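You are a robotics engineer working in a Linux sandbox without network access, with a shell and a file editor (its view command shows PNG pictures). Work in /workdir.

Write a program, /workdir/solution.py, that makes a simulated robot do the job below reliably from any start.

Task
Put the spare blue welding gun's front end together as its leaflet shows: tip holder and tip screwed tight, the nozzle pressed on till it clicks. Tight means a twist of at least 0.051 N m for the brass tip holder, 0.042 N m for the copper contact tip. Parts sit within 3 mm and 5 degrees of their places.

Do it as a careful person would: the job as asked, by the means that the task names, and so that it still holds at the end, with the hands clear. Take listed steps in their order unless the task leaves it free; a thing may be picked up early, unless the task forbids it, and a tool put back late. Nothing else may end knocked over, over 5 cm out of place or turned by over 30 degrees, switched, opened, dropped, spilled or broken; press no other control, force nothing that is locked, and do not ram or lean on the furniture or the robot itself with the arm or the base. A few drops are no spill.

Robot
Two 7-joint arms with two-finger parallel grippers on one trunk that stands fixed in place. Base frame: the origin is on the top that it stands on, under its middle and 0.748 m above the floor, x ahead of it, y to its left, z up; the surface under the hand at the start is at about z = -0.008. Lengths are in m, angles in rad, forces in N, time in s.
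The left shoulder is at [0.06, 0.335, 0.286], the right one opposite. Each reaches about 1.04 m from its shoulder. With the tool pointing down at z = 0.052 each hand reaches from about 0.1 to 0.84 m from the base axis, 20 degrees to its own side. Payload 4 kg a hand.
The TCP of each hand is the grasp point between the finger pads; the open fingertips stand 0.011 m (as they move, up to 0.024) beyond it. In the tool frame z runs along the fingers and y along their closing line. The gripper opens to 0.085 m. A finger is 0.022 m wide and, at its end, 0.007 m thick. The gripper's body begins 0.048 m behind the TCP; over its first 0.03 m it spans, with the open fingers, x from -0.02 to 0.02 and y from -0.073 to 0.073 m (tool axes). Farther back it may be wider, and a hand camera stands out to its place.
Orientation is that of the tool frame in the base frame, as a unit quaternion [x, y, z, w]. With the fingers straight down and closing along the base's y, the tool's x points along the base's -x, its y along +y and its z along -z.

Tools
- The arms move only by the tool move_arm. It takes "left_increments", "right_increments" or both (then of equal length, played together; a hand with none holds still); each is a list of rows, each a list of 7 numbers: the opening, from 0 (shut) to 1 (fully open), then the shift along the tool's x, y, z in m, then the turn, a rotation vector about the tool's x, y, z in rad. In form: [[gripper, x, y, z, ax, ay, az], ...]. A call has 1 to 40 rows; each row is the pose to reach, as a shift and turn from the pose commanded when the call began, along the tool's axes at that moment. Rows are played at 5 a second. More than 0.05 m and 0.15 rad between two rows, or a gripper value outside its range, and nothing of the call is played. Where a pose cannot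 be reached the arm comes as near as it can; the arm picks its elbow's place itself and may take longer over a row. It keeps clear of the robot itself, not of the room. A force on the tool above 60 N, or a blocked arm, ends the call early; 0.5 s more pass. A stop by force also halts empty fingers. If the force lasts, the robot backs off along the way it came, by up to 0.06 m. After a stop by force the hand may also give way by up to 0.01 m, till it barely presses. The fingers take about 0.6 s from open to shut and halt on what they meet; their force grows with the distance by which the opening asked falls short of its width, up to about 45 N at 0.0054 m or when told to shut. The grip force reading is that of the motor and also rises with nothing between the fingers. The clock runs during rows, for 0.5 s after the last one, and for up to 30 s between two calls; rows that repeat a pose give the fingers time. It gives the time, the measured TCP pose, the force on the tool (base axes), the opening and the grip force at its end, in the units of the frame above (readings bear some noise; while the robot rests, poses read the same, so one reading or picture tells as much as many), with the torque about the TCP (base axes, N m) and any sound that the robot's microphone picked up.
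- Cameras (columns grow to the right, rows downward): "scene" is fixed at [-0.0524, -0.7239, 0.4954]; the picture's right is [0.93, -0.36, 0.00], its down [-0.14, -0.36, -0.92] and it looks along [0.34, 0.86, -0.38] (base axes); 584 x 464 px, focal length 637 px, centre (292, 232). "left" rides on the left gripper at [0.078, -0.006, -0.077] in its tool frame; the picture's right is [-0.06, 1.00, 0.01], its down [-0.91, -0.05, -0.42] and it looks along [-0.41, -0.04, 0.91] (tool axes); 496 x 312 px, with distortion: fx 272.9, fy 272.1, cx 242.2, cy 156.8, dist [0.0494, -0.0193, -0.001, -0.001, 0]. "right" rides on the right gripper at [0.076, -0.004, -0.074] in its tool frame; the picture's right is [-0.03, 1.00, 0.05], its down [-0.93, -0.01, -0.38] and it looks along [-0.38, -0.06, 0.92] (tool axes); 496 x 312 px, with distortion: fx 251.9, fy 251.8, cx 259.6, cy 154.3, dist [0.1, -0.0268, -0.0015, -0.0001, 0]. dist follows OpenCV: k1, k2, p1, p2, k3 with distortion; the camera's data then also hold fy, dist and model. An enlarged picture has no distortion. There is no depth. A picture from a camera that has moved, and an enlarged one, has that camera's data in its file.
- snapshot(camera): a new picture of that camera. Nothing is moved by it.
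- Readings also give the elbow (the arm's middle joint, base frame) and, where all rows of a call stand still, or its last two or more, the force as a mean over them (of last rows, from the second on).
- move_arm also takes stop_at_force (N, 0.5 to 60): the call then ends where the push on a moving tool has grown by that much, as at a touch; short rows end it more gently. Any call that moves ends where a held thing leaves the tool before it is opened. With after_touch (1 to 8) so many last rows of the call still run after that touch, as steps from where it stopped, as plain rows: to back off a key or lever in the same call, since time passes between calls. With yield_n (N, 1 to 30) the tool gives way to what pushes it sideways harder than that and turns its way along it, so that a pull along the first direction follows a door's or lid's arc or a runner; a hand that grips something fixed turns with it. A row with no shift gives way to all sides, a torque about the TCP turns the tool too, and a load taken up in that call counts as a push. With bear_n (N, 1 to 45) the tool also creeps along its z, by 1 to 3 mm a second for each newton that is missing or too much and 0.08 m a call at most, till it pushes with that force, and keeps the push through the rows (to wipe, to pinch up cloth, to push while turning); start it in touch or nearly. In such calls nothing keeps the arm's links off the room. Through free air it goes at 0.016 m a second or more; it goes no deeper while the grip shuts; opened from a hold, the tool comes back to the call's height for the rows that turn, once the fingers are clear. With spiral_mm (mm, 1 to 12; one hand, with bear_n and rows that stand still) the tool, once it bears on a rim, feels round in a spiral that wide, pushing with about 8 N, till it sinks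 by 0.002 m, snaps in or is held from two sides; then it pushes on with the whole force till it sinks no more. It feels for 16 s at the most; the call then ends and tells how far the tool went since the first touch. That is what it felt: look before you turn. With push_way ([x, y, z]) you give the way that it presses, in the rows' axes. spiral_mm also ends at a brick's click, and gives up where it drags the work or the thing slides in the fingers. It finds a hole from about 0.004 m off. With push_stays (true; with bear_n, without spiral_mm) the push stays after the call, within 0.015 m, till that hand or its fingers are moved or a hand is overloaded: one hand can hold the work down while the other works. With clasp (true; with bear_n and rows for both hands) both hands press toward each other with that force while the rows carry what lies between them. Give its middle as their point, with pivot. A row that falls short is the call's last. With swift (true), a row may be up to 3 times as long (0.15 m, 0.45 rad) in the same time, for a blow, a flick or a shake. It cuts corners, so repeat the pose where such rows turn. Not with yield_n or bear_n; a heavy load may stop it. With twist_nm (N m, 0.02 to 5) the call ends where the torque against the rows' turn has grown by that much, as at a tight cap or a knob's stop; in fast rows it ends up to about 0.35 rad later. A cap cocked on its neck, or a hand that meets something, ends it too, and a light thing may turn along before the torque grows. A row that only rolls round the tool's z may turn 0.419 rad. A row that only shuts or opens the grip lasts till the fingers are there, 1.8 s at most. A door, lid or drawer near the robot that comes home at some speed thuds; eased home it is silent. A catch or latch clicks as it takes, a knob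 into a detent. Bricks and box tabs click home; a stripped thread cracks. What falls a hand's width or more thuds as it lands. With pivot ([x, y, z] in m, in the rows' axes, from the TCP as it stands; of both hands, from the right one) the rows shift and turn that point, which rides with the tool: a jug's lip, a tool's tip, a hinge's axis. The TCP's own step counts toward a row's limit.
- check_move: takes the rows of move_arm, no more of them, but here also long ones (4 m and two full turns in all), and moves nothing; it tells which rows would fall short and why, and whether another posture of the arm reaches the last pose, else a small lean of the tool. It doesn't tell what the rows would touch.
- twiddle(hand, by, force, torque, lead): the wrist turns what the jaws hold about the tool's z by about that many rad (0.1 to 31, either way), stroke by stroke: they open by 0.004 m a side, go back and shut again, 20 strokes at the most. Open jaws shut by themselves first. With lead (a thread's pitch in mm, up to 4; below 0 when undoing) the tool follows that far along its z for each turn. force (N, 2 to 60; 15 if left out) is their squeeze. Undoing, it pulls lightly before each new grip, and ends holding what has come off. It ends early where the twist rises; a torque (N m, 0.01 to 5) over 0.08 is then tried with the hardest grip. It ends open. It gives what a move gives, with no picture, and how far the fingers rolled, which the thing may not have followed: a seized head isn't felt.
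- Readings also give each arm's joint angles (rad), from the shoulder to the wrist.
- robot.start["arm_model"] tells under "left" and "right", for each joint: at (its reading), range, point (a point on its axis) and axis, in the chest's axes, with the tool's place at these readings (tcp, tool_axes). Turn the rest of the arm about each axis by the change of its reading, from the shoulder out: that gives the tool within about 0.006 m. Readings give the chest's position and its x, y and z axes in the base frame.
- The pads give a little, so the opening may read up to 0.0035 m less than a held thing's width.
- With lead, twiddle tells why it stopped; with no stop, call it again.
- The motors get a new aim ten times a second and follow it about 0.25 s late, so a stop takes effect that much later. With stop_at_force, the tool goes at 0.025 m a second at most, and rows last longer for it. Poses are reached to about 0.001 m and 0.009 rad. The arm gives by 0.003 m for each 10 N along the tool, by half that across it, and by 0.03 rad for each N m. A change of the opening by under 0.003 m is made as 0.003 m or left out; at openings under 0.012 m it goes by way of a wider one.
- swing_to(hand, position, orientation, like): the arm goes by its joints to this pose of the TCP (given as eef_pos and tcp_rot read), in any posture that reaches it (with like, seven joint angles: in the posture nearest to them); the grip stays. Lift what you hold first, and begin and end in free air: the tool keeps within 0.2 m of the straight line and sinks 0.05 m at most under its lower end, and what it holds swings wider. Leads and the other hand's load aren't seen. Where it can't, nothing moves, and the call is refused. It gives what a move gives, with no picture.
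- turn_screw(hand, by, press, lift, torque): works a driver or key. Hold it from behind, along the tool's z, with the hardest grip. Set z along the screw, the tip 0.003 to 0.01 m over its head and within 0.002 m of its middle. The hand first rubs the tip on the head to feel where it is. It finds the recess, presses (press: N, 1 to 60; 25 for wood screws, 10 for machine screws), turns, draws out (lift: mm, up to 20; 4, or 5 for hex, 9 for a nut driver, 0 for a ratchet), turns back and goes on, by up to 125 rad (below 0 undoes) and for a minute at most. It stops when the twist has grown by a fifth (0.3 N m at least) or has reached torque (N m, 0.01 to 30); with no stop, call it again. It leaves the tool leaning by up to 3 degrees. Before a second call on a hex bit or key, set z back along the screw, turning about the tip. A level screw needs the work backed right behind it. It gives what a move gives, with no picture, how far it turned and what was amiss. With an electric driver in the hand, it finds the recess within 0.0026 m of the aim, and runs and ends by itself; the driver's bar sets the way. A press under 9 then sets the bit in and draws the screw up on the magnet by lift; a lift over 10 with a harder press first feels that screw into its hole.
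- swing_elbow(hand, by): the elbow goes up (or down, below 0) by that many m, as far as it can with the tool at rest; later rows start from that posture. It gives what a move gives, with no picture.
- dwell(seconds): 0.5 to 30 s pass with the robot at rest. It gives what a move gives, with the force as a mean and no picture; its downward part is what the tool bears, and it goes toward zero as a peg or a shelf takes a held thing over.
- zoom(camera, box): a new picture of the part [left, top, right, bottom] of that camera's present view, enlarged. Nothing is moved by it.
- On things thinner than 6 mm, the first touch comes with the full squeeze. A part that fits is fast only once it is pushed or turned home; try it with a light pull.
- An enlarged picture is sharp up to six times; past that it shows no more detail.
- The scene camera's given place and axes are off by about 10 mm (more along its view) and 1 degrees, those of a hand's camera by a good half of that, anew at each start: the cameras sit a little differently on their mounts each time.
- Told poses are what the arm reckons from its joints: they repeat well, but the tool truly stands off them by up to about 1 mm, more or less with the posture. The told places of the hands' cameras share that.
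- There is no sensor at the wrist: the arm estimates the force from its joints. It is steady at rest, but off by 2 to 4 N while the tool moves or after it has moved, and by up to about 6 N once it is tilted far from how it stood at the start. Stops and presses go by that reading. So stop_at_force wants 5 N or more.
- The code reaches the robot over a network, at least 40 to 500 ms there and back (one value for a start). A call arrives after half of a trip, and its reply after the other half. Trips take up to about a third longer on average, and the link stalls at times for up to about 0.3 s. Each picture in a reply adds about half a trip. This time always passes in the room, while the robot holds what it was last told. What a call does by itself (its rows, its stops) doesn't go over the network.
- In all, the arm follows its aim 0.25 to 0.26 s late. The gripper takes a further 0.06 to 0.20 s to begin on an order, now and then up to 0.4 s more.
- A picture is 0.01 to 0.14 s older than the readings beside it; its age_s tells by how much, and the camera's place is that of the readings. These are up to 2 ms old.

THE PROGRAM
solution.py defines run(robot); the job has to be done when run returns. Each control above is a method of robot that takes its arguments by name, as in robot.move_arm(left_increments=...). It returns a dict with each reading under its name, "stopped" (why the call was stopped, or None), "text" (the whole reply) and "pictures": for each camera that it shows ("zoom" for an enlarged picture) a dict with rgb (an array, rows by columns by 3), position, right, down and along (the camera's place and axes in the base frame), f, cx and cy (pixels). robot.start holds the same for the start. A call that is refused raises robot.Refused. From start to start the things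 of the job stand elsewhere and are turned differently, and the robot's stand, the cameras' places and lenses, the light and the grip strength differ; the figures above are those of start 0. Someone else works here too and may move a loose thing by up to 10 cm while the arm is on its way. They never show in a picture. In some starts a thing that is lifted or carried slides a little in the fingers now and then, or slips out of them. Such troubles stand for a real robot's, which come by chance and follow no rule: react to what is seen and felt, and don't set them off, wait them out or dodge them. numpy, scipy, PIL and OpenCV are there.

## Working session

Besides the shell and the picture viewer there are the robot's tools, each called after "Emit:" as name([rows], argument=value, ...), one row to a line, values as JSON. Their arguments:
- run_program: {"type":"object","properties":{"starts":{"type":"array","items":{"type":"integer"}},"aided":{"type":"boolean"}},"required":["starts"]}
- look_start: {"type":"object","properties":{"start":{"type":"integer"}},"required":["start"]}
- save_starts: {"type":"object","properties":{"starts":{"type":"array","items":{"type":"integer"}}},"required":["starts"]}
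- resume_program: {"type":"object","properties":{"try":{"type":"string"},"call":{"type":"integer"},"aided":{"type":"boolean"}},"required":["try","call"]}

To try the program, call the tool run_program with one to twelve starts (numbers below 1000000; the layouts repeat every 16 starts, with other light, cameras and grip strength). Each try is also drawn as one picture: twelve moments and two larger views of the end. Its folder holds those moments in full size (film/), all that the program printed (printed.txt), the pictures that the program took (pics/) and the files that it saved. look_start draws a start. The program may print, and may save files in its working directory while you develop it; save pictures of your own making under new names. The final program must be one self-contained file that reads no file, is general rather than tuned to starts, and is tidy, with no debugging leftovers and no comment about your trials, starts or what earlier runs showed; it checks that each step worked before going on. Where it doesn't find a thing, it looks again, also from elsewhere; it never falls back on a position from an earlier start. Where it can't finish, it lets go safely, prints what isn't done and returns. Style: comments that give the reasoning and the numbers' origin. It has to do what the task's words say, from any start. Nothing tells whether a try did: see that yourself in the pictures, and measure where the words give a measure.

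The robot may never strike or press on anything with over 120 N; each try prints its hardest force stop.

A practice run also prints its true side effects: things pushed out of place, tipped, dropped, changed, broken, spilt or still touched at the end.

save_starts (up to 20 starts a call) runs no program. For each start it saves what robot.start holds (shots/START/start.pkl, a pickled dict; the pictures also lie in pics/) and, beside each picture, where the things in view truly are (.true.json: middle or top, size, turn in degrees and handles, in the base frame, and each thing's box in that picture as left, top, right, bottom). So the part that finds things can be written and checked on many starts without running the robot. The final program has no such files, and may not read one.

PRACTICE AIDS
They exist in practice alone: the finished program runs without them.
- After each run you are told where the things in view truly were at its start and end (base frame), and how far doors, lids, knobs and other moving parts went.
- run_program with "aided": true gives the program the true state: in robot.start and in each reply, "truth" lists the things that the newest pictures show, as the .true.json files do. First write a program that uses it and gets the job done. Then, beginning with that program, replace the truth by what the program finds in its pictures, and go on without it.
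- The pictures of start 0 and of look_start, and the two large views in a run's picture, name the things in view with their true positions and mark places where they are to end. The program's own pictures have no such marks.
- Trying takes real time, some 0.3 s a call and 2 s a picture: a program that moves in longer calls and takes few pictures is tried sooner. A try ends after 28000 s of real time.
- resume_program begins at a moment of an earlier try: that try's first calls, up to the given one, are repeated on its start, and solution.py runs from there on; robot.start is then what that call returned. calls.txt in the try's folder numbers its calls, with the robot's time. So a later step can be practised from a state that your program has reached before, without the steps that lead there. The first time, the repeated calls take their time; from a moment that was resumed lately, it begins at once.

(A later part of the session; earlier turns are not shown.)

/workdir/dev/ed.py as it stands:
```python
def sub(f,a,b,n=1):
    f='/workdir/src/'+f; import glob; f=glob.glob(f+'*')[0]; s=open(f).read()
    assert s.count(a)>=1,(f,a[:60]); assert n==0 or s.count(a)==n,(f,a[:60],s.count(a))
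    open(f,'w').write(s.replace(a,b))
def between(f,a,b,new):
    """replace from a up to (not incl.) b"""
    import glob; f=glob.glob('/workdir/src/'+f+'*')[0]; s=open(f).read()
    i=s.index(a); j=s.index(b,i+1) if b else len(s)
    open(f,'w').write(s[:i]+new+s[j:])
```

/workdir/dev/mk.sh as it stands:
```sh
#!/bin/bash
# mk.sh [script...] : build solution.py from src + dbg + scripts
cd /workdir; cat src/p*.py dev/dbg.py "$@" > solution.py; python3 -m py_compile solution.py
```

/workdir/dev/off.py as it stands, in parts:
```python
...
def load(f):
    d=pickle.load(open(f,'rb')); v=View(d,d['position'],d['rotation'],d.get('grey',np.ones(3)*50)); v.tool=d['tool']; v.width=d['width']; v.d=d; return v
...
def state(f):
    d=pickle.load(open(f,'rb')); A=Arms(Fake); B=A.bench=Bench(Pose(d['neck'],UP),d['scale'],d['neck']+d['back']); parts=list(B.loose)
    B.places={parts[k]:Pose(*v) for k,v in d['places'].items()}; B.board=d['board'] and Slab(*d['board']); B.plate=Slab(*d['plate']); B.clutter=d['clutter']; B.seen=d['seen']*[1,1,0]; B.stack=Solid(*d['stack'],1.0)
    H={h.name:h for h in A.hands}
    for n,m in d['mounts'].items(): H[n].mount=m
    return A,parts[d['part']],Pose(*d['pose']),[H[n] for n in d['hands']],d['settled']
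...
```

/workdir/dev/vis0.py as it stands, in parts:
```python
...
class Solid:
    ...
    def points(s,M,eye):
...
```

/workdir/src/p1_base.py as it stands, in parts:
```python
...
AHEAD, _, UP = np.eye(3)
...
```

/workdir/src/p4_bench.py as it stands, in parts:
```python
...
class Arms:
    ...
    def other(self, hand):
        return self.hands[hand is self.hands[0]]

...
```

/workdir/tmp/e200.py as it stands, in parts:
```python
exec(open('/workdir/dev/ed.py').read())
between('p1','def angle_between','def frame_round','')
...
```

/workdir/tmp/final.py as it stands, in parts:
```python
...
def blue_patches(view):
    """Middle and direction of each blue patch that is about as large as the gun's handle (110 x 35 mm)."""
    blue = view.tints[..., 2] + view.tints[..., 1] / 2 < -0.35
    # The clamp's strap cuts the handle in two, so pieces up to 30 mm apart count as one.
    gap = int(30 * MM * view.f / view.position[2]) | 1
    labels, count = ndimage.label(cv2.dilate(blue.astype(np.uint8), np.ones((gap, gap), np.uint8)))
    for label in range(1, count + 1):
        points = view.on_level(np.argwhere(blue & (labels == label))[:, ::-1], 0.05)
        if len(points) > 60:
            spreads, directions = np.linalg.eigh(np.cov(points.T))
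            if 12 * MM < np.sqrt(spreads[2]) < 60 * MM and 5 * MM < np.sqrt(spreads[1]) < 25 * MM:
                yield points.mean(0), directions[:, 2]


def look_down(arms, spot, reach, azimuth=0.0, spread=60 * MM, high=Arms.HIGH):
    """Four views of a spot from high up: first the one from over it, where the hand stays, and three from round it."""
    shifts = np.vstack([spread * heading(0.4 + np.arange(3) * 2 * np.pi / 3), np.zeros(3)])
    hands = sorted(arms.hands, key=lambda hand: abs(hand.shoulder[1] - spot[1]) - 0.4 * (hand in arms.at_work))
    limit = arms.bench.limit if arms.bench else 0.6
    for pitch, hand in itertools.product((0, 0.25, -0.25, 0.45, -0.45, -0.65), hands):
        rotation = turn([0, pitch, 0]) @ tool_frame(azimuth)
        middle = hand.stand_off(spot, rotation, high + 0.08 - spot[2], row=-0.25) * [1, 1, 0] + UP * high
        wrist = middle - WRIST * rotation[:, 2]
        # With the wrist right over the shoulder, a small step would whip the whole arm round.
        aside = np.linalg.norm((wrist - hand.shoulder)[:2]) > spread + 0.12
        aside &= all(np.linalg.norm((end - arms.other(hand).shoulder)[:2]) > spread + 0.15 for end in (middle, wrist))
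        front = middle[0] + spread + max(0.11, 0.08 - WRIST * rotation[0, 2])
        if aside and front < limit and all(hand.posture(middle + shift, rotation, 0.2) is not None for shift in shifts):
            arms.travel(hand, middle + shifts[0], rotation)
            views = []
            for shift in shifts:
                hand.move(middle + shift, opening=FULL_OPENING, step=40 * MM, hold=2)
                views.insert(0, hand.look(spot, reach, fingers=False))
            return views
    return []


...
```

```bash
cd /workdir && cat > tmp/e201.py <<'EOF'
exec(open('/workdir/dev/ed.py').read())
sub('p5','''        aside &= all(np.linalg.norm((end - arms.other(hand).shoulder)[:2]) > spread + 0.15 for end in (middle, wrist))
''','''        # The hand also keeps off the other arm's shoulder and the post between the two.
        for post, gap in ((arms.other(hand).shoulder, 0.15), (-0.05 * AHEAD, 0.12)):
            aside &= all(np.linalg.norm((end - post)[:2]) > spread + gap for end in (middle, wrist))
''')
sub('p5','''        if len(points) > 60:
''','''        # The robot's own post, which stands behind x = 0.1, looks bluish in some light.
        if len(points) > 60 and points[:, 0].mean() > 0.1:
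''')
EOF
python3 tmp/e201.py; cat > tmp/t201.py <<'EOF'
exec(open('/workdir/dev/off.py').read())
A,part,pose,hands,_=state('/workdir/runs/045_start203/g01.pkl')
class Got(Exception): pass
def tr(hand,p,r,**k): raise Got(hand.name[0],np.round(np.arcsin(r[2,0]),2))
A.travel=tr
for x in (0.0,0.05,0.1,0.15,0.2):
    row=[]
    for y in (-0.3,-0.2,-0.1,0,0.1,0.2):
        try: look_down(A,np.array([x,y,0.]),0.13); row.append('--')
        except Got as g: row.append(str(g.args[0])+str(g.args[1]))
    print(x,row)
# handles
for f in sorted(glob.glob('/workdir/runs/04[25]_*/g01.pkl')):
    d=pickle.load(open(f,'rb')); print(f[14:27],(d['neck']+0.1*d['back'])[:2],end='; ')
EOF
python3 tmp/t201.py
```

```text
0.0 ['r-0.45', 'r0.25', 'r-0.45', 'r-0.45', 'l-0.45', 'l-0.25']
0.05 ['r-0.45', 'r-0.25', 'r-0.25', 'r-0.25', 'l-0.25', 'l-0.25']
0.1 ['r-0.25', 'r-0.25', 'r-0.25', 'r-0.25', 'l0.0', 'l0.0']
0.15 ['r-0.25', 'r-0.25', 'r0.0', 'r0.0', 'l0.0', 'l0.0']
0.2 ['r-0.25', 'r0.0', 'r0.0', 'r0.0', 'l0.0', 'l0.0']
042_start128/ [0.2713 0.133 ]; 042_start130/ [0.2688 0.1277]; 042_start137/ [0.2688 0.0875]; 042_start138/ [0.2362 0.4063]; 042_start140/ [0.2798 0.1639]; 042_start142/ [0.2346 0.2146]; 042_start143/ [0.2613 0.0624]; 042_start144/ [0.2686 0.1333]; 042_start146/ [0.2725 0.1274]; 042_start149/ [0.2021 0.335 ]; 042_start151/ [0.2567 0.1456]; 042_start155/ [0.313  0.1519]; 045_start200/ [0.3484 0.3501]; 045_start201/ [0.2662 0.0878]; 045_start202/ [0.238  0.4064]; 045_start203/ [0.3125 0.1525]; 045_start204/ [0.2822 0.164 ]; 045_start205/ [0.2694 0.2112]; 045_start206/ [0.2363 0.2149]; 045_start207/ [0.2599 0.0627]; 045_start208/ [0.2689 0.1338]; 045_start209/ [0.2805 0.2563]; 045_start210/ [0.271  0.1276]; 045_start211/ [ 0.2656 -0.0708]; 
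```

```bash
cd /workdir && cp -r src tmp/src_v13 && python3 dev/final.py && python3 -m py_compile solution.py && grep -n -i "truth\|pickle\|open(\|start [0-9]\|trial" solution.py; ls runs/045_start203 | grep -v pkl; head -5 runs/045_start203/calls.txt | cut -c1-200
```

```text
2099 lines
2076:        # A fit may take 42 N, and the arm's estimate may be 6 N over the truth.
calls.txt
film
film.png
log.txt
pics
printed.txt
solution.py
1 8.7 s swing_to
2 10.1 s move_arm
3 12.8 s move_arm
4 13.3 s zoom
5 16.1 s move_arm
```

Emit:
run_program(starts=[316,317,318,319,320,321,322,323,324,325,326,327])

```text
start 316: the program ran to its end; ended at 1124 s after 448 calls; force stops 0; side effects: none; picture: runs/046_start316/film.png
truly, at the start (base frame, m): black heat shield middle [0.409, -0.015, 0.007], turned -97.0 degrees; red insulator middle [0.18, -0.109, 0.021], turned -131.0 degrees; nozzle spring middle [0.328, -0.098, 0.007], turned 138.0 degrees; white gas diffuser middle [0.279, 0.012, 0.026], turned -3.0 degrees; brass tip holder middle [0.244, -0.057, 0.03], turned -108.0 degrees; copper contact tip middle [0.237, -0.095, 0.024], turned -98.0 degrees; gas nozzle middle [0.279, -0.066, 0.058], turned -158.0 degrees; black leg insert middle [0.408, -0.267, 0.01], turned -91.0 degrees; long steel rib middle [0.332, -0.299, 0.032], turned -91.0 degrees; black leg insert middle [0.407, -0.339, 0.01], turned -91.0 degrees; black leg insert middle [0.398, -0.156, 0.01], turned -50.0 degrees; long steel rib middle [0.296, -0.299, 0.032], turned -91.0 degrees; black leg insert middle [0.405, -0.411, 0.01], turned -91.0 degrees; long steel rib middle [0.259, -0.298, 0.032], turned -91.0 degrees; long rib comb middle [0.277, -0.298, 0.013], turned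 -91.0 degrees; long steel rib middle [0.223, -0.297, 0.032], turned -91.0 degrees
truly, at the end (base frame, m): black heat shield middle [0.28, 0.064, 0.131], turned -81.0 degrees; nozzle spring middle [0.28, 0.063, 0.159], turned -152.0 degrees; white gas diffuser middle [0.28, 0.064, 0.182], turned 48.0 degrees; brass tip holder middle [0.28, 0.064, 0.182], turned -111.0 degrees; copper contact tip middle [0.28, 0.064, 0.206], turned -172.0 degrees; gas nozzle middle [0.28, 0.065, 0.182], turned -145.0 degrees; dumbbell grip middle [0.321, 0.493, 0.053], turned -101.0 degrees; slotted steel plate middle [0.307, -0.584, 0.003], turned -91.0 degrees; timing sprocket middle [0.204, 0.51, 0.011], turned -67.0 degrees
heat shield: in place
insulator: in place
spring: in place
tip holder: in place
diffuser: it is not to be seen where it was
diffuser: in place
contact tip: in place
nozzle: in place

start 317: the program ran to its end; ended at 926 s after 424 calls; force stops 0; side effects: none; picture: runs/046_start317/film.png
truly, at the start (base frame, m): black heat shield middle [0.132, -0.086, 0.005], turned -115.0 degrees; red insulator middle [0.194, 0.078, 0.004], turned 25.0 degrees; nozzle spring middle [0.374, -0.037, 0.004], turned 130.0 degrees; white gas diffuser middle [0.184, 0.02, 0.008], turned -83.0 degrees; brass tip holder middle [0.277, -0.029, 0.027], turned -4.0 degrees; copper contact tip middle [0.282, -0.066, 0.021], turned -91.0 degrees; gas nozzle middle [0.337, -0.013, 0.056], turned 179.0 degrees; black leg insert middle [0.405, -0.13, 0.006], turned -63.0 degrees; long steel rib middle [0.297, -0.254, 0.026], turned -93.0 degrees; long steel rib middle [0.264, -0.252, 0.026], turned -93.0 degrees; black leg insert middle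 [0.405, -0.225, 0.006], turned -74.0 degrees; gun parts board middle [0.283, -0.012, 0.013], turned -91.0 degrees; long steel rib middle [0.231, -0.25, 0.026], turned -93.0 degrees; welding gun leaflet middle [0.593, 0.177, 0.129], turned -87.0 degrees; long steel rib middle [0.198, -0.248, 0.026], turned -93.0 degrees; black leg insert middle [0.364, -0.295, 0.006], turned -92.0 degrees
truly, at the end (base frame, m): black heat shield middle [0.265, 0.111, 0.128], turned -91.0 degrees; nozzle spring middle [0.265, 0.111, 0.156], turned 17.0 degrees; white gas diffuser middle [0.264, 0.111, 0.179], turned -33.0 degrees; brass tip holder middle [0.264, 0.11, 0.179], turned -122.0 degrees; copper contact tip middle [0.264, 0.11, 0.203], turned 89.0 degrees; gas nozzle middle [0.264, 0.111, 0.179], turned -160.0 degrees; rusty dumbbell disc middle [0.282, 0.687, 0.013], turned -96.0 degrees; dumbbell grip middle [0.361, 0.531, 0.047], turned -125.0 degrees; slotted steel plate middle [0.289, -0.554, 0.0], turned -99.0 degrees
heat shield: in place
insulator: in place
spring: in place
tip holder: in place
diffuser: in place
contact tip: in place
nozzle: in place

start 318: the program ran to its end; ended at 991 s after 483 calls; force stops 0; side effects: none; picture: runs/046_start318/film.png
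truly, at the start (base frame, m): black heat shield middle [0.372, -0.076, 0.002], turned -137.0 degrees; nozzle spring middle [0.352, 0.072, 0.001], turned 93.0 degrees; brass tip holder middle [0.239, -0.023, 0.022], turned 179.0 degrees; copper contact tip middle [0.255, -0.071, 0.017], turned -91.0 degrees; gas nozzle middle [0.305, -0.023, 0.048], turned 114.0 degrees; welding gun leaflet middle [0.534, 0.058, 0.135], turned -87.0 degrees; black leg insert middle [0.409, -0.208, 0.004], turned -63.0 degrees; black leg insert middle [0.355, -0.147, 0.004], turned -78.0 degrees; long steel rib middle [0.287, -0.255, 0.027], turned -91.0 degrees; black leg insert middle [0.362, -0.294, 0.004], turned -91.0 degrees; long steel rib middle [0.25, -0.254, 0.027], turned -91.0 degrees; black leg insert middle [0.382, -0.371, 0.004], turned -108.0 degrees; long rib comb middle [0.232, -0.254, 0.007], turned -91.0 degrees; gun parts board middle [0.256, -0.022, 0.009], turned -91.0 degrees
truly, at the end (base frame, m): black heat shield middle [0.233, 0.114, 0.114], turned -151.0 degrees; nozzle spring middle [0.233, 0.115, 0.14], turned 114.0 degrees; white gas diffuser middle [0.233, 0.115, 0.161], turned -10.0 degrees; copper contact tip middle [0.233, 0.114, 0.183], turned -24.0 degrees; gas nozzle middle [0.233, 0.115, 0.161], turned 151.0 degrees; slotted steel plate middle [0.263, -0.54, -0.003], turned -91.0 degrees
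heat shield: there is no room for the fingers round it
heat shield: in place
insulator: in place
spring: in place
tip holder: in place
diffuser: in place
contact tip: in place
nozzle: in place

start 319: the program ran to its end; ended at 913 s after 443 calls; force stops 0; side effects: none; picture: runs/046_start319/film.png
truly, at the start (base frame, m): black heat shield middle [0.143, -0.15, 0.006], turned 160.0 degrees; red insulator middle [0.376, -0.225, 0.005], turned -111.0 degrees; nozzle spring middle [0.351, -0.078, 0.006], turned 177.0 degrees; white gas diffuser middle [0.13, -0.198, 0.009], turned 11.0 degrees; brass tip holder middle [0.269, -0.186, 0.028], turned -110.0 degrees; copper contact tip middle [0.264, -0.222, 0.022], turned -95.0 degrees; gas nozzle middle [0.321, -0.175, 0.056], turned 171.0 degrees; welding gun leaflet middle [0.544, -0.02, 0.123], turned -92.0 degrees; black leg insert middle [0.407, -0.472, 0.008], turned -122.0 degrees; black leg insert middle [0.376, -0.356, 0.008], turned -74.0 degrees; long steel rib middle [0.28, -0.404, 0.029], turned -95.0 degrees; black leg insert middle [0.349, -0.52, 0.008], turned -95.0 degrees; black leg insert middle [0.435, -0.31, 0.008], turned -62.0 degrees; long steel rib middle [0.246, -0.401, 0.029], turned -95.0 degrees; welding table leaflet middle [0.523, -0.707, 0.123], turned -101.0 degrees; long steel rib middle [0.212, -0.398, 0.029], turned -95.0 degrees
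truly, at the end (base frame, m): black heat shield middle [0.254, -0.037, 0.127], turned 176.0 degrees; red insulator middle [0.255, -0.037, 0.14], turned -130.0 degrees; nozzle spring middle [0.254, -0.037, 0.154], turned -171.0 degrees; white gas diffuser middle [0.255, -0.037, 0.176], turned -25.0 degrees; copper contact tip middle [0.254, -0.037, 0.2], turned 166.0 degrees; gas nozzle middle [0.254, -0.038, 0.177], turned 171.0 degrees; slotted steel plate middle [0.219, -0.691, 0.002], turned -82.0 degrees; rusty dumbbell disc middle [0.278, 0.548, 0.015], turned -121.0 degrees; welding table leaflet middle [0.523, -0.707, 0.123], turned -101.0 degrees
heat shield: in place
insulator: in place
spring: in place
tip holder: it is not to be seen where it was
tip holder: in place
diffuser: in place
contact tip: in place
nozzle: in place

start 320: the program ran to its end; ended at 996 s after 450 calls; force stops 0; side effects: none; picture: runs/046_start320/film.png
truly, at the start (base frame, m): black heat shield middle [0.387, -0.038, 0.013], turned 73.0 degrees; red insulator middle [0.224, -0.095, -0.002], turned 117.0 degrees; nozzle spring middle [0.193, -0.014, -0.001], turned 146.0 degrees; white gas diffuser middle [0.432, -0.125, 0.002], turned -10.0 degrees; brass tip holder middle [0.303, -0.12, 0.014], turned 37.0 degrees; copper contact tip middle [0.327, -0.152, 0.014], turned -84.0 degrees; gas nozzle middle [0.372, -0.098, 0.046], turned 149.0 degrees; welding gun leaflet middle [0.586, 0.111, 0.135], turned -83.0 degrees; long steel rib middle [0.376, -0.326, 0.024], turned -84.0 degrees; long steel rib middle [0.341, -0.329, 0.024], turned -84.0 degrees; hand guard middle [0.313, 0.289, -0.002], turned -85.0 degrees; black leg insert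 middle [0.46, -0.344, 0.002], turned -83.0 degrees; long steel rib middle [0.305, -0.333, 0.024], turned -84.0 degrees; black leg insert middle [0.511, -0.267, 0.002], turned -54.0 degrees; black leg insert middle [0.472, -0.185, 0.002], turned -117.0 degrees; long steel rib middle [0.269, -0.337, 0.024], turned -84.0 degrees
truly, at the end (base frame, m): black heat shield middle [0.278, 0.034, 0.112], turned -15.0 degrees; white gas diffuser middle [0.279, 0.034, 0.159], turned -36.0 degrees; brass tip holder middle [0.279, 0.034, 0.159], turned 17.0 degrees; copper contact tip middle [0.279, 0.034, 0.181], turned -5.0 degrees; gas nozzle middle [0.279, 0.033, 0.159], turned 150.0 degrees; slotted steel plate middle [0.348, -0.622, -0.005], turned -82.0 degrees; dumbbell grip middle [0.269, 0.43, 0.048], turned -44.0 degrees; dumbbell leaflet middle [0.528, 0.611, 0.135], turned -84.0 degrees
heat shield: in place
insulator: in place
spring: in place
tip holder: in place
diffuser: in place
contact tip: in place
nozzle: in place

start 321: the program ran to its end; ended at 1041 s after 466 calls; force stops 0; side effects: none; picture: runs/046_start321/film.png
truly, at the start (base frame, m): black heat shield middle [0.16, 0.026, 0.0], turned 7.0 degrees; red insulator middle [0.383, 0.031, -0.001], turned -95.0 degrees; nozzle spring middle [0.171, 0.065, -0.001], turned -12.0 degrees; white gas diffuser middle [0.232, 0.116, 0.002], turned 159.0 degrees; brass tip holder middle [0.269, 0.009, 0.021], turned -94.0 degrees; copper contact tip middle [0.287, -0.03, 0.015], turned -93.0 degrees; gas nozzle middle [0.341, 0.019, 0.048], turned 82.0 degrees; welding gun leaflet middle [0.557, 0.095, 0.122], turned -88.0 degrees; black leg insert middle [0.397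, -0.099, 0.002], turned -104.0 degrees; long steel rib middle [0.312, -0.212, 0.025], turned -93.0 degrees; gun parts board middle [0.29, 0.021, 0.008], turned -93.0 degrees; hand guard middle [0.281, 0.354, -0.001], turned -49.0 degrees; long steel rib middle [0.275, -0.21, 0.025], turned -93.0 degrees; black leg insert middle [0.419, -0.189, 0.002], turned -118.0 degrees; dumbbell grip middle [0.325, 0.581, 0.046], turned -88.0 degrees; long steel rib middle [0.239, -0.208, 0.025], turned -93.0 degrees
truly, at the end (base frame, m): black heat shield middle [0.272, 0.157, 0.117], turned 0.0 degrees; red insulator middle [0.272, 0.156, 0.13], turned -32.0 degrees; copper contact tip middle [0.272, 0.156, 0.188], turned 50.0 degrees; gas nozzle middle [0.272, 0.156, 0.166], turned 125.0 degrees; dumbbell grip middle [0.325, 0.581, 0.046], turned -88.0 degrees; rusty dumbbell disc middle [0.269, 0.728, 0.007], turned -107.0 degrees
heat shield: in place
insulator: in place
spring: in place
tip holder: in place
diffuser: in place
contact tip: in place
nozzle: in place

start 322: the program ran to its end; ended at 866 s after 413 calls; force stops 0; side effects: none; picture: runs/046_start322/film.png
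truly, at the start (base frame, m): black heat shield middle [0.417, -0.163, 0.007], turned 166.0 degrees; red insulator middle [0.337, 0.017, 0.006], turned -5.0 degrees; nozzle spring middle [0.34, -0.189, 0.007], turned 25.0 degrees; white gas diffuser middle [0.209, -0.182, 0.01], turned 33.0 degrees; brass tip holder middle [0.316, -0.123, 0.028], turned -4.0 degrees; copper contact tip middle [0.319, -0.154, 0.022], turned -85.0 degrees; gas nozzle middle [0.364, -0.101, 0.054], turned -5.0 degrees; welding gun leaflet middle [0.558, 0.124, 0.122], turned -84.0 degrees; long steel rib middle [0.346, -0.342, 0.03], turned -90.0 degrees; long steel rib middle [0.38, -0.342, 0.03], turned -90.0 degrees; long steel rib middle [0.312, -0.341, 0.03], turned -90.0 degrees; long steel rib middle [0.279, -0.341, 0.03], turned -90.0 degrees; long rib comb middle [0.329, -0.341, 0.012], turned -90.0 degrees; black leg insert middle [0.467, -0.291, 0.01], turned -72.0 degrees; black leg insert middle [0.446, -0.365, 0.01], turned -85.0 degrees; black leg insert middle [0.463, -0.214, 0.01], turned -97.0 degrees
truly, at the end (base frame, m): black heat shield middle [0.279, 0.028, 0.121], turned 109.0 degrees; red insulator middle [0.28, 0.028, 0.134], turned -39.0 degrees; nozzle spring middle [0.279, 0.028, 0.146], turned 51.0 degrees; white gas diffuser middle [0.279, 0.028, 0.168], turned 44.0 degrees; brass tip holder middle [0.279, 0.028, 0.168], turned -28.0 degrees; copper contact tip middle [0.279, 0.028, 0.19], turned 57.0 degrees; gas nozzle middle [0.279, 0.027, 0.168], turned -14.0 degrees; rusty dumbbell disc middle [0.22, 0.617, 0.016], turned -61.0 degrees; dumbbell grip middle [0.312, 0.477, 0.054], turned -138.0 degrees; slotted steel plate middle [0.312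, -0.638, 0.003], turned -82.0 degrees
heat shield: in place
insulator: in place
spring: in place
tip holder: in place
diffuser: in place
contact tip: in place
nozzle: in place

start 323: the program ran to its end; ended at 1109 s after 493 calls; force stops 0; side effects: none; picture: runs/046_start323/film.png
truly, at the start (base frame, m): black heat shield middle [0.366, -0.359, 0.015], turned -103.0 degrees; red insulator middle [0.385, -0.199, -0.001], turned -134.0 degrees; nozzle spring middle [0.191, -0.359, 0.0], turned -120.0 degrees; white gas diffuser middle [0.337, -0.196, 0.002], turned -117.0 degrees; brass tip holder middle [0.317, -0.315, 0.022], turned 140.0 degrees; copper contact tip middle [0.309, -0.352, 0.016], turned -86.0 degrees; gas nozzle middle [0.358, -0.296, 0.05], turned 101.0 degrees; welding gun leaflet middle [0.579, -0.183, 0.133], turned -94.0 degrees; gun parts board middle [0.305, -0.3, 0.008], turned -86.0 degrees; hand guard middle [0.279, 0.058, -0.001], turned -40.0 degrees; long steel rib middle [0.318, -0.531, 0.025], turned -86.0 degrees; long steel rib middle [0.283, -0.534, 0.025], turned -86.0 degrees; long steel rib middle [0.354, -0.529, 0.025], turned -86.0 degrees; black leg insert middle [0.423, -0.418, 0.003], turned -86.0 degrees; long steel rib middle [0.247, -0.536, 0.025], turned -86.0 degrees
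truly, at the end (base frame, m): black heat shield middle [0.271, -0.171, 0.121], turned 13.0 degrees; red insulator middle [0.272, -0.17, 0.135], turned -56.0 degrees; white gas diffuser middle [0.272, -0.17, 0.171], turned -54.0 degrees; copper contact tip middle [0.272, -0.17, 0.195], turned 76.0 degrees; gas nozzle middle [0.272, -0.17, 0.172], turned 105.0 degrees; long steel rib middle [0.247, -0.536, 0.025], turned -86.0 degrees; long steel rib middle [0.283, -0.534, 0.025], turned -86.0 degrees; long steel rib middle [0.318, -0.531, 0.025], turned -86.0 degrees; long steel rib middle [0.354, -0.529, 0.025], turned -86.0 degrees; long rib comb middle [0.3, -0.532, 0.005], turned -86.0 degrees
heat shield: in place
insulator: in place
spring: in place
tip holder: the fingers did not close on it
tip holder: in place
diffuser: in place
contact tip: in place
nozzle: in place

start 324: the program ran to its end; ended at 1033 s after 446 calls; force stops 0; side effects: none; picture: runs/046_start324/film.png
truly, at the start (base frame, m): black heat shield middle [0.121, -0.01, 0.005], turned -160.0 degrees; red insulator middle [0.141, 0.055, 0.004], turned -94.0 degrees; nozzle spring middle [0.346, 0.014, 0.018], turned -98.0 degrees; white gas diffuser middle [0.1, -0.089, 0.008], turned 90.0 degrees; brass tip holder middle [0.293, -0.031, 0.019], turned 89.0 degrees; copper contact tip middle [0.327, -0.086, 0.02], turned -65.0 degrees; gas nozzle middle [0.36, -0.043, 0.051], turned 122.0 degrees; welding gun leaflet middle [0.543, -0.005, 0.138], turned -93.0 degrees; black leg insert middle [0.338, -0.168, 0.007], turned -103.0 degrees; black leg insert middle [0.375, -0.277, 0.007], turned -71.0 degrees; gun parts board middle [0.306, -0.041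, 0.013], turned -65.0 degrees; black leg insert middle [0.386, -0.346, 0.007], turned -66.0 degrees; long steel rib middle [0.247, -0.318, 0.026], turned -89.0 degrees; long steel rib middle [0.215, -0.319, 0.026], turned -89.0 degrees; long steel rib middle [0.183, -0.319, 0.026], turned -89.0 degrees; long rib comb middle [0.199, -0.319, 0.009], turned -89.0 degrees
truly, at the end (base frame, m): black heat shield middle [0.232, 0.058, 0.118], turned -83.0 degrees; nozzle spring middle [0.232, 0.058, 0.143], turned -159.0 degrees; white gas diffuser middle [0.232, 0.058, 0.164], turned 107.0 degrees; brass tip holder middle [0.232, 0.058, 0.164], turned 154.0 degrees; copper contact tip middle [0.232, 0.058, 0.187], turned 85.0 degrees; gas nozzle middle [0.232, 0.059, 0.165], turned 136.0 degrees; rusty dumbbell disc middle [0.29, 0.594, 0.012], turned -44.0 degrees; slotted steel plate middle [0.229, -0.611, 0.001], turned -92.0 degrees; dumbbell grip middle [0.314, 0.458, 0.052], turned -99.0 degrees; welding table leaflet middle [0.511, -0.613, 0.138], turned -93.0 degrees
heat shield: in place
insulator: in place
spring: in place
tip holder: in place
diffuser: in place
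contact tip: in place
nozzle: in place

start 325: the program ran to its end; ended at 1070 s after 483 calls; force stops 0; side effects: none; picture: runs/046_start325/film.png
truly, at the start (base frame, m): black heat shield middle [0.256, 0.236, -0.001], turned -76.0 degrees; red insulator middle [0.154, 0.238, -0.002], turned -42.0 degrees; nozzle spring middle [0.107, 0.036, -0.002], turned -113.0 degrees; white gas diffuser middle [0.345, 0.042, 0.002], turned 35.0 degrees; brass tip holder middle [0.236, 0.124, 0.013], turned 33.0 degrees; copper contact tip middle [0.235, 0.051, 0.014], turned -89.0 degrees; gas nozzle middle [0.285, 0.103, 0.047], turned 9.0 degrees; black leg insert middle [0.411, 0.012, 0.001], turned -33.0 degrees; black leg insert middle [0.42, -0.078, 0.001], turned -71.0 degrees; long steel rib middle [0.288, -0.127, 0.022], turned -86.0 degrees; long steel rib middle [0.254, -0.129, 0.022], turned -86.0 degrees; gun parts board middle [0.234, 0.102, 0.007], turned -89.0 degrees; black leg insert middle [0.427, -0.149, 0.001], turned -67.0 degrees; long steel rib middle [0.219, -0.132, 0.022], turned -86.0 degrees; welding gun leaflet middle [0.446, 0.313, 0.124], turned -96.0 degrees; long rib comb middle [0.237, -0.13, 0.004], turned -86.0 degrees
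truly, at the end (base frame, m): black heat shield middle [0.204, 0.234, 0.115], turned -141.0 degrees; white gas diffuser middle [0.204, 0.234, 0.163], turned -3.0 degrees; copper contact tip middle [0.204, 0.234, 0.186], turned 131.0 degrees; gas nozzle middle [0.204, 0.235, 0.164], turned 26.0 degrees; dumbbell grip middle [0.209, 0.682, 0.044], turned -64.0 degrees; dumbbell leaflet middle [0.463, 0.794, 0.124], turned -73.0 degrees; hand guard middle [0.223, 0.566, -0.003], turned -65.0 degrees
heat shield: in place
insulator: it is not to be seen where it was
insulator: in place
spring: in place
tip holder: in place
diffuser: in place
contact tip: in place
nozzle: in place

start 326: the program ran to its end; ended at 1746 s after 1011 calls; force stops 0; side effects: none; picture: runs/046_start326/film.png
truly, at the start (base frame, m): black heat shield middle [0.199, 0.246, -0.001], turned 109.0 degrees; red insulator middle [0.148, 0.119, -0.002], turned -163.0 degrees; nozzle spring middle [0.395, 0.208, -0.001], turned 169.0 degrees; white gas diffuser middle [0.152, 0.26, 0.002], turned -91.0 degrees; brass tip holder middle [0.278, 0.133, 0.02], turned -15.0 degrees; copper contact tip middle [0.272, 0.105, 0.014], turned -84.0 degrees; gas nozzle middle [0.315, 0.159, 0.046], turned -127.0 degrees; welding gun leaflet middle [0.566, 0.369, 0.116], turned -85.0 degrees; hand guard middle [0.238, 0.493, -0.002], turned -120.0 degrees; long steel rib middle [0.335, -0.066, 0.024], turned -84.0 degrees; black leg insert middle [0.446, 0.051, 0.002], turned -60.0 degrees; long steel rib middle [0.3, -0.07, 0.024], turned -84.0 degrees; long steel rib middle [0.264, -0.074, 0.024], turned -84.0 degrees; gun parts board middle [0.267, 0.154, 0.007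], turned -84.0 degrees; black leg insert middle [0.475, -0.033, 0.002], turned -92.0 degrees; long steel rib middle [0.229, -0.077, 0.024], turned -84.0 degrees
truly, at the end (base frame, m): black heat shield middle [0.238, 0.294, 0.112], turned 98.0 degrees; red insulator middle [0.238, 0.294, 0.125], turned -164.0 degrees; nozzle spring middle [0.238, 0.293, 0.137], turned -164.0 degrees; white gas diffuser middle [0.142, 0.329, 0.002], turned -91.0 degrees; brass tip holder middle [0.238, 0.294, 0.158], turned 169.0 degrees; copper contact tip middle [0.272, 0.105, 0.014], turned -84.0 degrees; gas nozzle middle [0.315, 0.159, 0.046], turned -127.0 degrees; dumbbell grip middle [0.161, 0.721, 0.044], turned -97.0 degrees; hand guard middle [0.272, 0.654, -0.002], turned -95.0 degrees; timing sprocket middle [0.072, 0.717, 0.004], turned -29.0 degrees
heat shield: in place
insulator: in place
spring: there is no room for the fingers round it
spring: in place
tip holder: in place
diffuser: it is not to be seen where it was
diffuser: there is no room for the fingers round it
diffuser: there is no room for the fingers round it
diffuser: there is no room for the fingers round it
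diffuser: there is no room for the fingers round it
diffuser: there is no room for the fingers round it
diffuser: it is nowhere to be seen
diffuser: there is no room for the fingers round it
diffuser: there is no room for the fingers round it
diffuser: the fingers did not close on it
diffuser: it is not to be seen where it was
diffuser: there is no room for the fingers round it
Stopped: the diffuser could not be fitted. Not done: diffuser, contact tip, nozzle.

start 327: the program ran to its end; ended at 878 s after 411 calls; force stops 0; side effects: none; picture: runs/046_start327/film.png
truly, at the start (base frame, m): black heat shield middle [0.233, -0.057, 0.017], turned 34.0 degrees; red insulator middle [0.219, 0.016, 0.001], turned 158.0 degrees; nozzle spring middle [0.339, -0.035, 0.016], turned 120.0 degrees; white gas diffuser middle [0.26, 0.008, 0.004], turned -14.0 degrees; brass tip holder middle [0.267, -0.088, 0.024], turned 111.0 degrees; copper contact tip middle [0.264, -0.14, 0.018], turned -94.0 degrees; gas nozzle middle [0.32, -0.091, 0.052], turned 118.0 degrees; black leg insert middle [0.364, -0.293, 0.005], turned -94.0 degrees; black leg insert middle [0.387, -0.217, 0.005], turned -120.0 degrees; black leg insert middle [0.359, -0.364, 0.005], turned -94.0 degrees; long steel rib middle [0.286, -0.321, 0.027], turned -94.0 degrees; welding gun leaflet middle [0.546, 0.053, 0.135], turned -86.0 degrees; long steel rib middle [0.25, -0.319, 0.027], turned -94.0 degrees; black leg insert middle [0.371, -0.463, 0.005], turned -107.0 degrees; long steel rib middle [0.213, -0.317, 0.027], turned -94.0 degrees; long rib comb middle [0.232, -0.318, 0.007], turned -94.0 degrees
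truly, at the end (base frame, m): black heat shield middle [0.251, 0.045, 0.122], turned 46.0 degrees; red insulator middle [0.251, 0.045, 0.136], turned -154.0 degrees; nozzle spring middle [0.251, 0.045, 0.149], turned 27.0 degrees; white gas diffuser middle [0.251, 0.045, 0.172], turned -65.0 degrees; brass tip holder middle [0.251, 0.045, 0.172], turned -57.0 degrees; copper contact tip middle [0.251, 0.045, 0.196], turned 39.0 degrees; gas nozzle middle [0.252, 0.045, 0.172], turned 124.0 degrees; rusty dumbbell disc middle [0.205, 0.612, 0.009], turned -111.0 degrees; slotted steel plate middle [0.225, -0.635, -0.002], turned -96.0 degrees; dumbbell grip middle [0.341, 0.452, 0.051], turned -76.0 degrees; welding table leaflet middle [0.522, -0.62, 0.135], turned -93.0 degrees
heat shield: in place
insulator: in place
spring: in place
tip holder: in place
diffuser: in place
contact tip: in place
nozzle: in place
```

View /workdir/runs/046_start326/film.png

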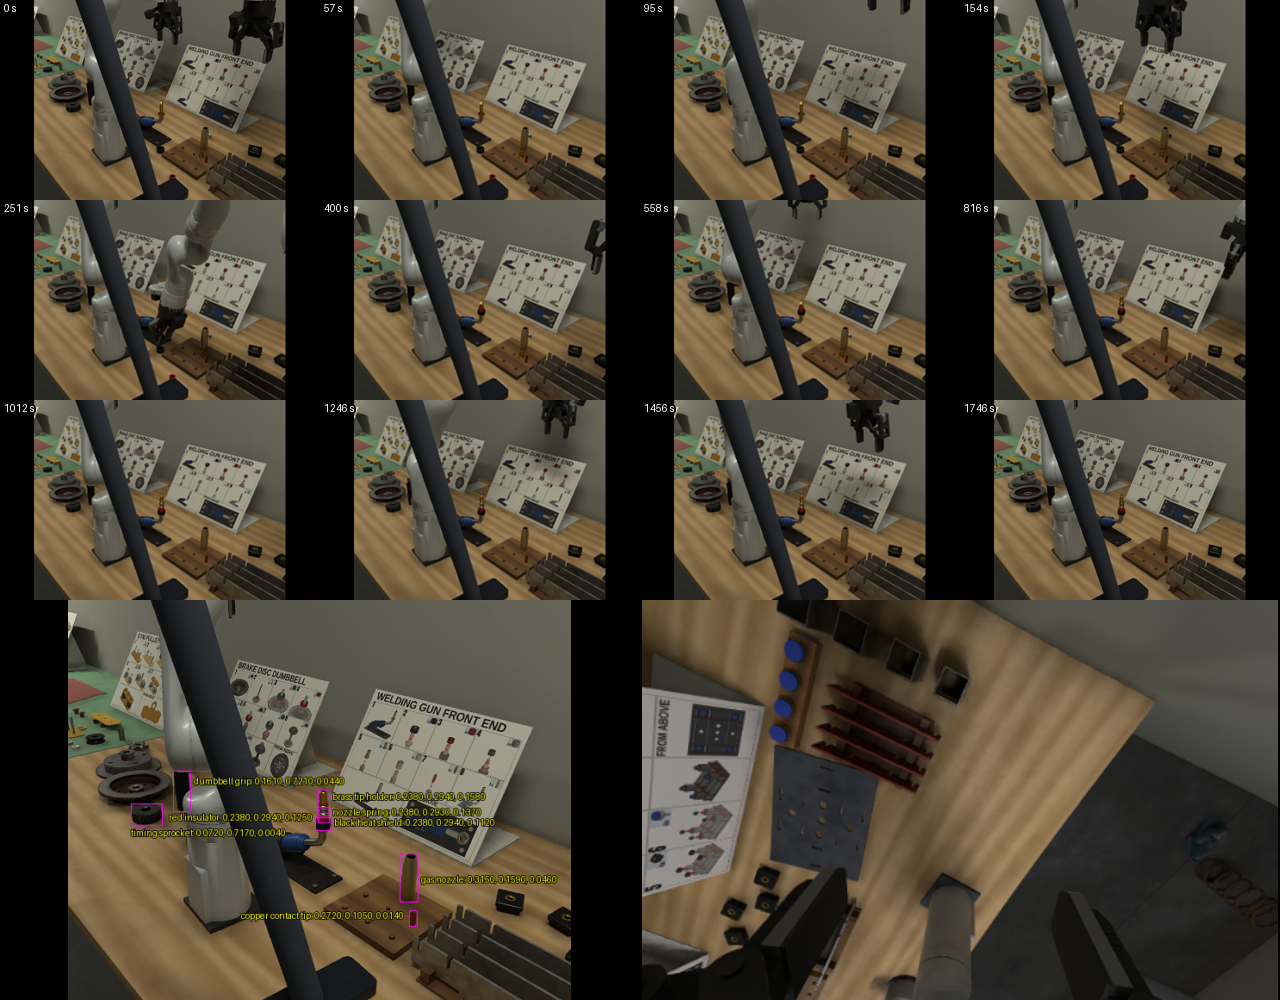

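```bash
cd /workdir && cp solution.py tmp/final_v13.py && dev/mk.sh
```

```text
(no output)
```

Emit:
run_program(starts=[326,323,318], aided=true)

```text
start 326: the program ran to its end; ended at 1067 s after 541 calls; force stops 0; side effects: none; picture: runs/047_start326/film.png
truly, at the start (base frame, m): black heat shield middle [0.199, 0.246, -0.001], turned 109.0 degrees; red insulator middle [0.148, 0.119, -0.002], turned -163.0 degrees; nozzle spring middle [0.395, 0.208, -0.001], turned 169.0 degrees; white gas diffuser middle [0.152, 0.26, 0.002], turned -91.0 degrees; brass tip holder middle [0.278, 0.133, 0.02], turned -15.0 degrees; copper contact tip middle [0.272, 0.105, 0.014], turned -84.0 degrees; gas nozzle middle [0.315, 0.159, 0.046], turned -127.0 degrees; welding gun leaflet middle [0.566, 0.369, 0.116], turned -85.0 degrees; hand guard middle [0.238, 0.493, -0.002], turned -120.0 degrees; long steel rib middle [0.335, -0.066, 0.024], turned -84.0 degrees; black leg insert middle [0.446, 0.051, 0.002], turned -60.0 degrees; long steel rib middle [0.3, -0.07, 0.024], turned -84.0 degrees; long steel rib middle [0.264, -0.074, 0.024], turned -84.0 degrees; gun parts board middle [0.267, 0.154, 0.007], turned -84.0 degrees; black leg insert middle [0.475, -0.033, 0.002], turned -92.0 degrees; long steel rib middle [0.229, -0.077, 0.024], turned -84.0 degrees
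truly, at the end (base frame, m): black heat shield middle [0.238, 0.294, 0.112], turned 91.0 degrees; nozzle spring middle [0.238, 0.294, 0.137], turned -155.0 degrees; white gas diffuser middle [0.238, 0.294, 0.158], turned -60.0 degrees; brass tip holder middle [0.238, 0.294, 0.158], turned 162.0 degrees; copper contact tip middle [0.238, 0.294, 0.181], turned 137.0 degrees; gas nozzle middle [0.238, 0.294, 0.159], turned -109.0 degrees; dumbbell grip middle [0.161, 0.721, 0.044], turned -97.0 degrees; hand guard middle [0.272, 0.654, -0.002], turned -95.0 degrees; timing sprocket middle [0.072, 0.717, 0.004], turned -29.0 degrees
heat shield: in place
insulator: in place
spring: there is no room for the fingers round it
spring: there is no room for the fingers round it
spring: in place
tip holder: in place
diffuser: in place
contact tip: in place
nozzle: in place
cpu 239 pics 190

start 323: the program ran to its end; ended at 1025 s after 460 calls; force stops 0; side effects: none; picture: runs/047_start323/film.png
truly, at the start (base frame, m): black heat shield middle [0.366, -0.359, 0.015], turned -103.0 degrees; red insulator middle [0.385, -0.199, -0.001], turned -134.0 degrees; nozzle spring middle [0.191, -0.359, 0.0], turned -120.0 degrees; white gas diffuser middle [0.337, -0.196, 0.002], turned -117.0 degrees; brass tip holder middle [0.317, -0.315, 0.022], turned 140.0 degrees; copper contact tip middle [0.309, -0.352, 0.016], turned -86.0 degrees; gas nozzle middle [0.358, -0.296, 0.05], turned 101.0 degrees; welding gun leaflet middle [0.579, -0.183, 0.133], turned -94.0 degrees; gun parts board middle [0.305, -0.3, 0.008], turned -86.0 degrees; hand guard middle [0.279, 0.058, -0.001], turned -40.0 degrees; long steel rib middle [0.318, -0.531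, 0.025], turned -86.0 degrees; long steel rib middle [0.283, -0.534, 0.025], turned -86.0 degrees; long steel rib middle [0.354, -0.529, 0.025], turned -86.0 degrees; black leg insert middle [0.423, -0.418, 0.003], turned -86.0 degrees; long steel rib middle [0.247, -0.536, 0.025], turned -86.0 degrees
truly, at the end (base frame, m): black heat shield middle [0.272, -0.17, 0.121], turned 14.0 degrees; red insulator middle [0.272, -0.17, 0.135], turned 107.0 degrees; white gas diffuser middle [0.272, -0.17, 0.171], turned -55.0 degrees; copper contact tip middle [0.272, -0.17, 0.195], turned -99.0 degrees; gas nozzle middle [0.272, -0.17, 0.172], turned 104.0 degrees; long steel rib middle [0.247, -0.536, 0.025], turned -86.0 degrees; long steel rib middle [0.283, -0.534, 0.025], turned -86.0 degrees; long steel rib middle [0.318, -0.531, 0.025], turned -86.0 degrees; long steel rib middle [0.354, -0.529, 0.025], turned -86.0 degrees; long rib comb middle [0.3, -0.532, 0.005], turned -86.0 degrees
heat shield: in place
insulator: in place
spring: in place
tip holder: in place
diffuser: in place
contact tip: in place
nozzle: in place
cpu 161 pics 133

start 318: the program ran to its end; ended at 1119 s after 549 calls; force stops 0; side effects: none; picture: runs/047_start318/film.png
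truly, at the start (base frame, m): black heat shield middle [0.372, -0.076, 0.002], turned -137.0 degrees; nozzle spring middle [0.352, 0.072, 0.001], turned 93.0 degrees; brass tip holder middle [0.239, -0.023, 0.022], turned 179.0 degrees; copper contact tip middle [0.255, -0.071, 0.017], turned -91.0 degrees; gas nozzle middle [0.305, -0.023, 0.048], turned 114.0 degrees; welding gun leaflet middle [0.534, 0.058, 0.135], turned -87.0 degrees; black leg insert middle [0.409, -0.208, 0.004], turned -63.0 degrees; black leg insert middle [0.355, -0.147, 0.004], turned -78.0 degrees; long steel rib middle [0.287, -0.255, 0.027], turned -91.0 degrees; black leg insert middle [0.362, -0.294, 0.004], turned -91.0 degrees; long steel rib middle [0.25, -0.254, 0.027], turned -91.0 degrees; black leg insert middle [0.382, -0.371, 0.004], turned -108.0 degrees; long rib comb middle [0.232, -0.254, 0.007], turned -91.0 degrees; gun parts board middle [0.256, -0.022, 0.009], turned -91.0 degrees
truly, at the end (base frame, m): black heat shield middle [0.233, 0.114, 0.114], turned -156.0 degrees; nozzle spring middle [0.233, 0.115, 0.14], turned 114.0 degrees; white gas diffuser middle [0.233, 0.114, 0.161], turned 3.0 degrees; copper contact tip middle [0.233, 0.114, 0.183], turned -35.0 degrees; gas nozzle middle [0.234, 0.114, 0.161], turned -53.0 degrees; slotted steel plate middle [0.263, -0.54, -0.003], turned -91.0 degrees
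heat shield: in place
insulator: in place
spring: in place
tip holder: in place
diffuser: in place
contact tip: it does not go onto the neck
contact tip: in place
nozzle: in place
cpu 130 pics 160
```

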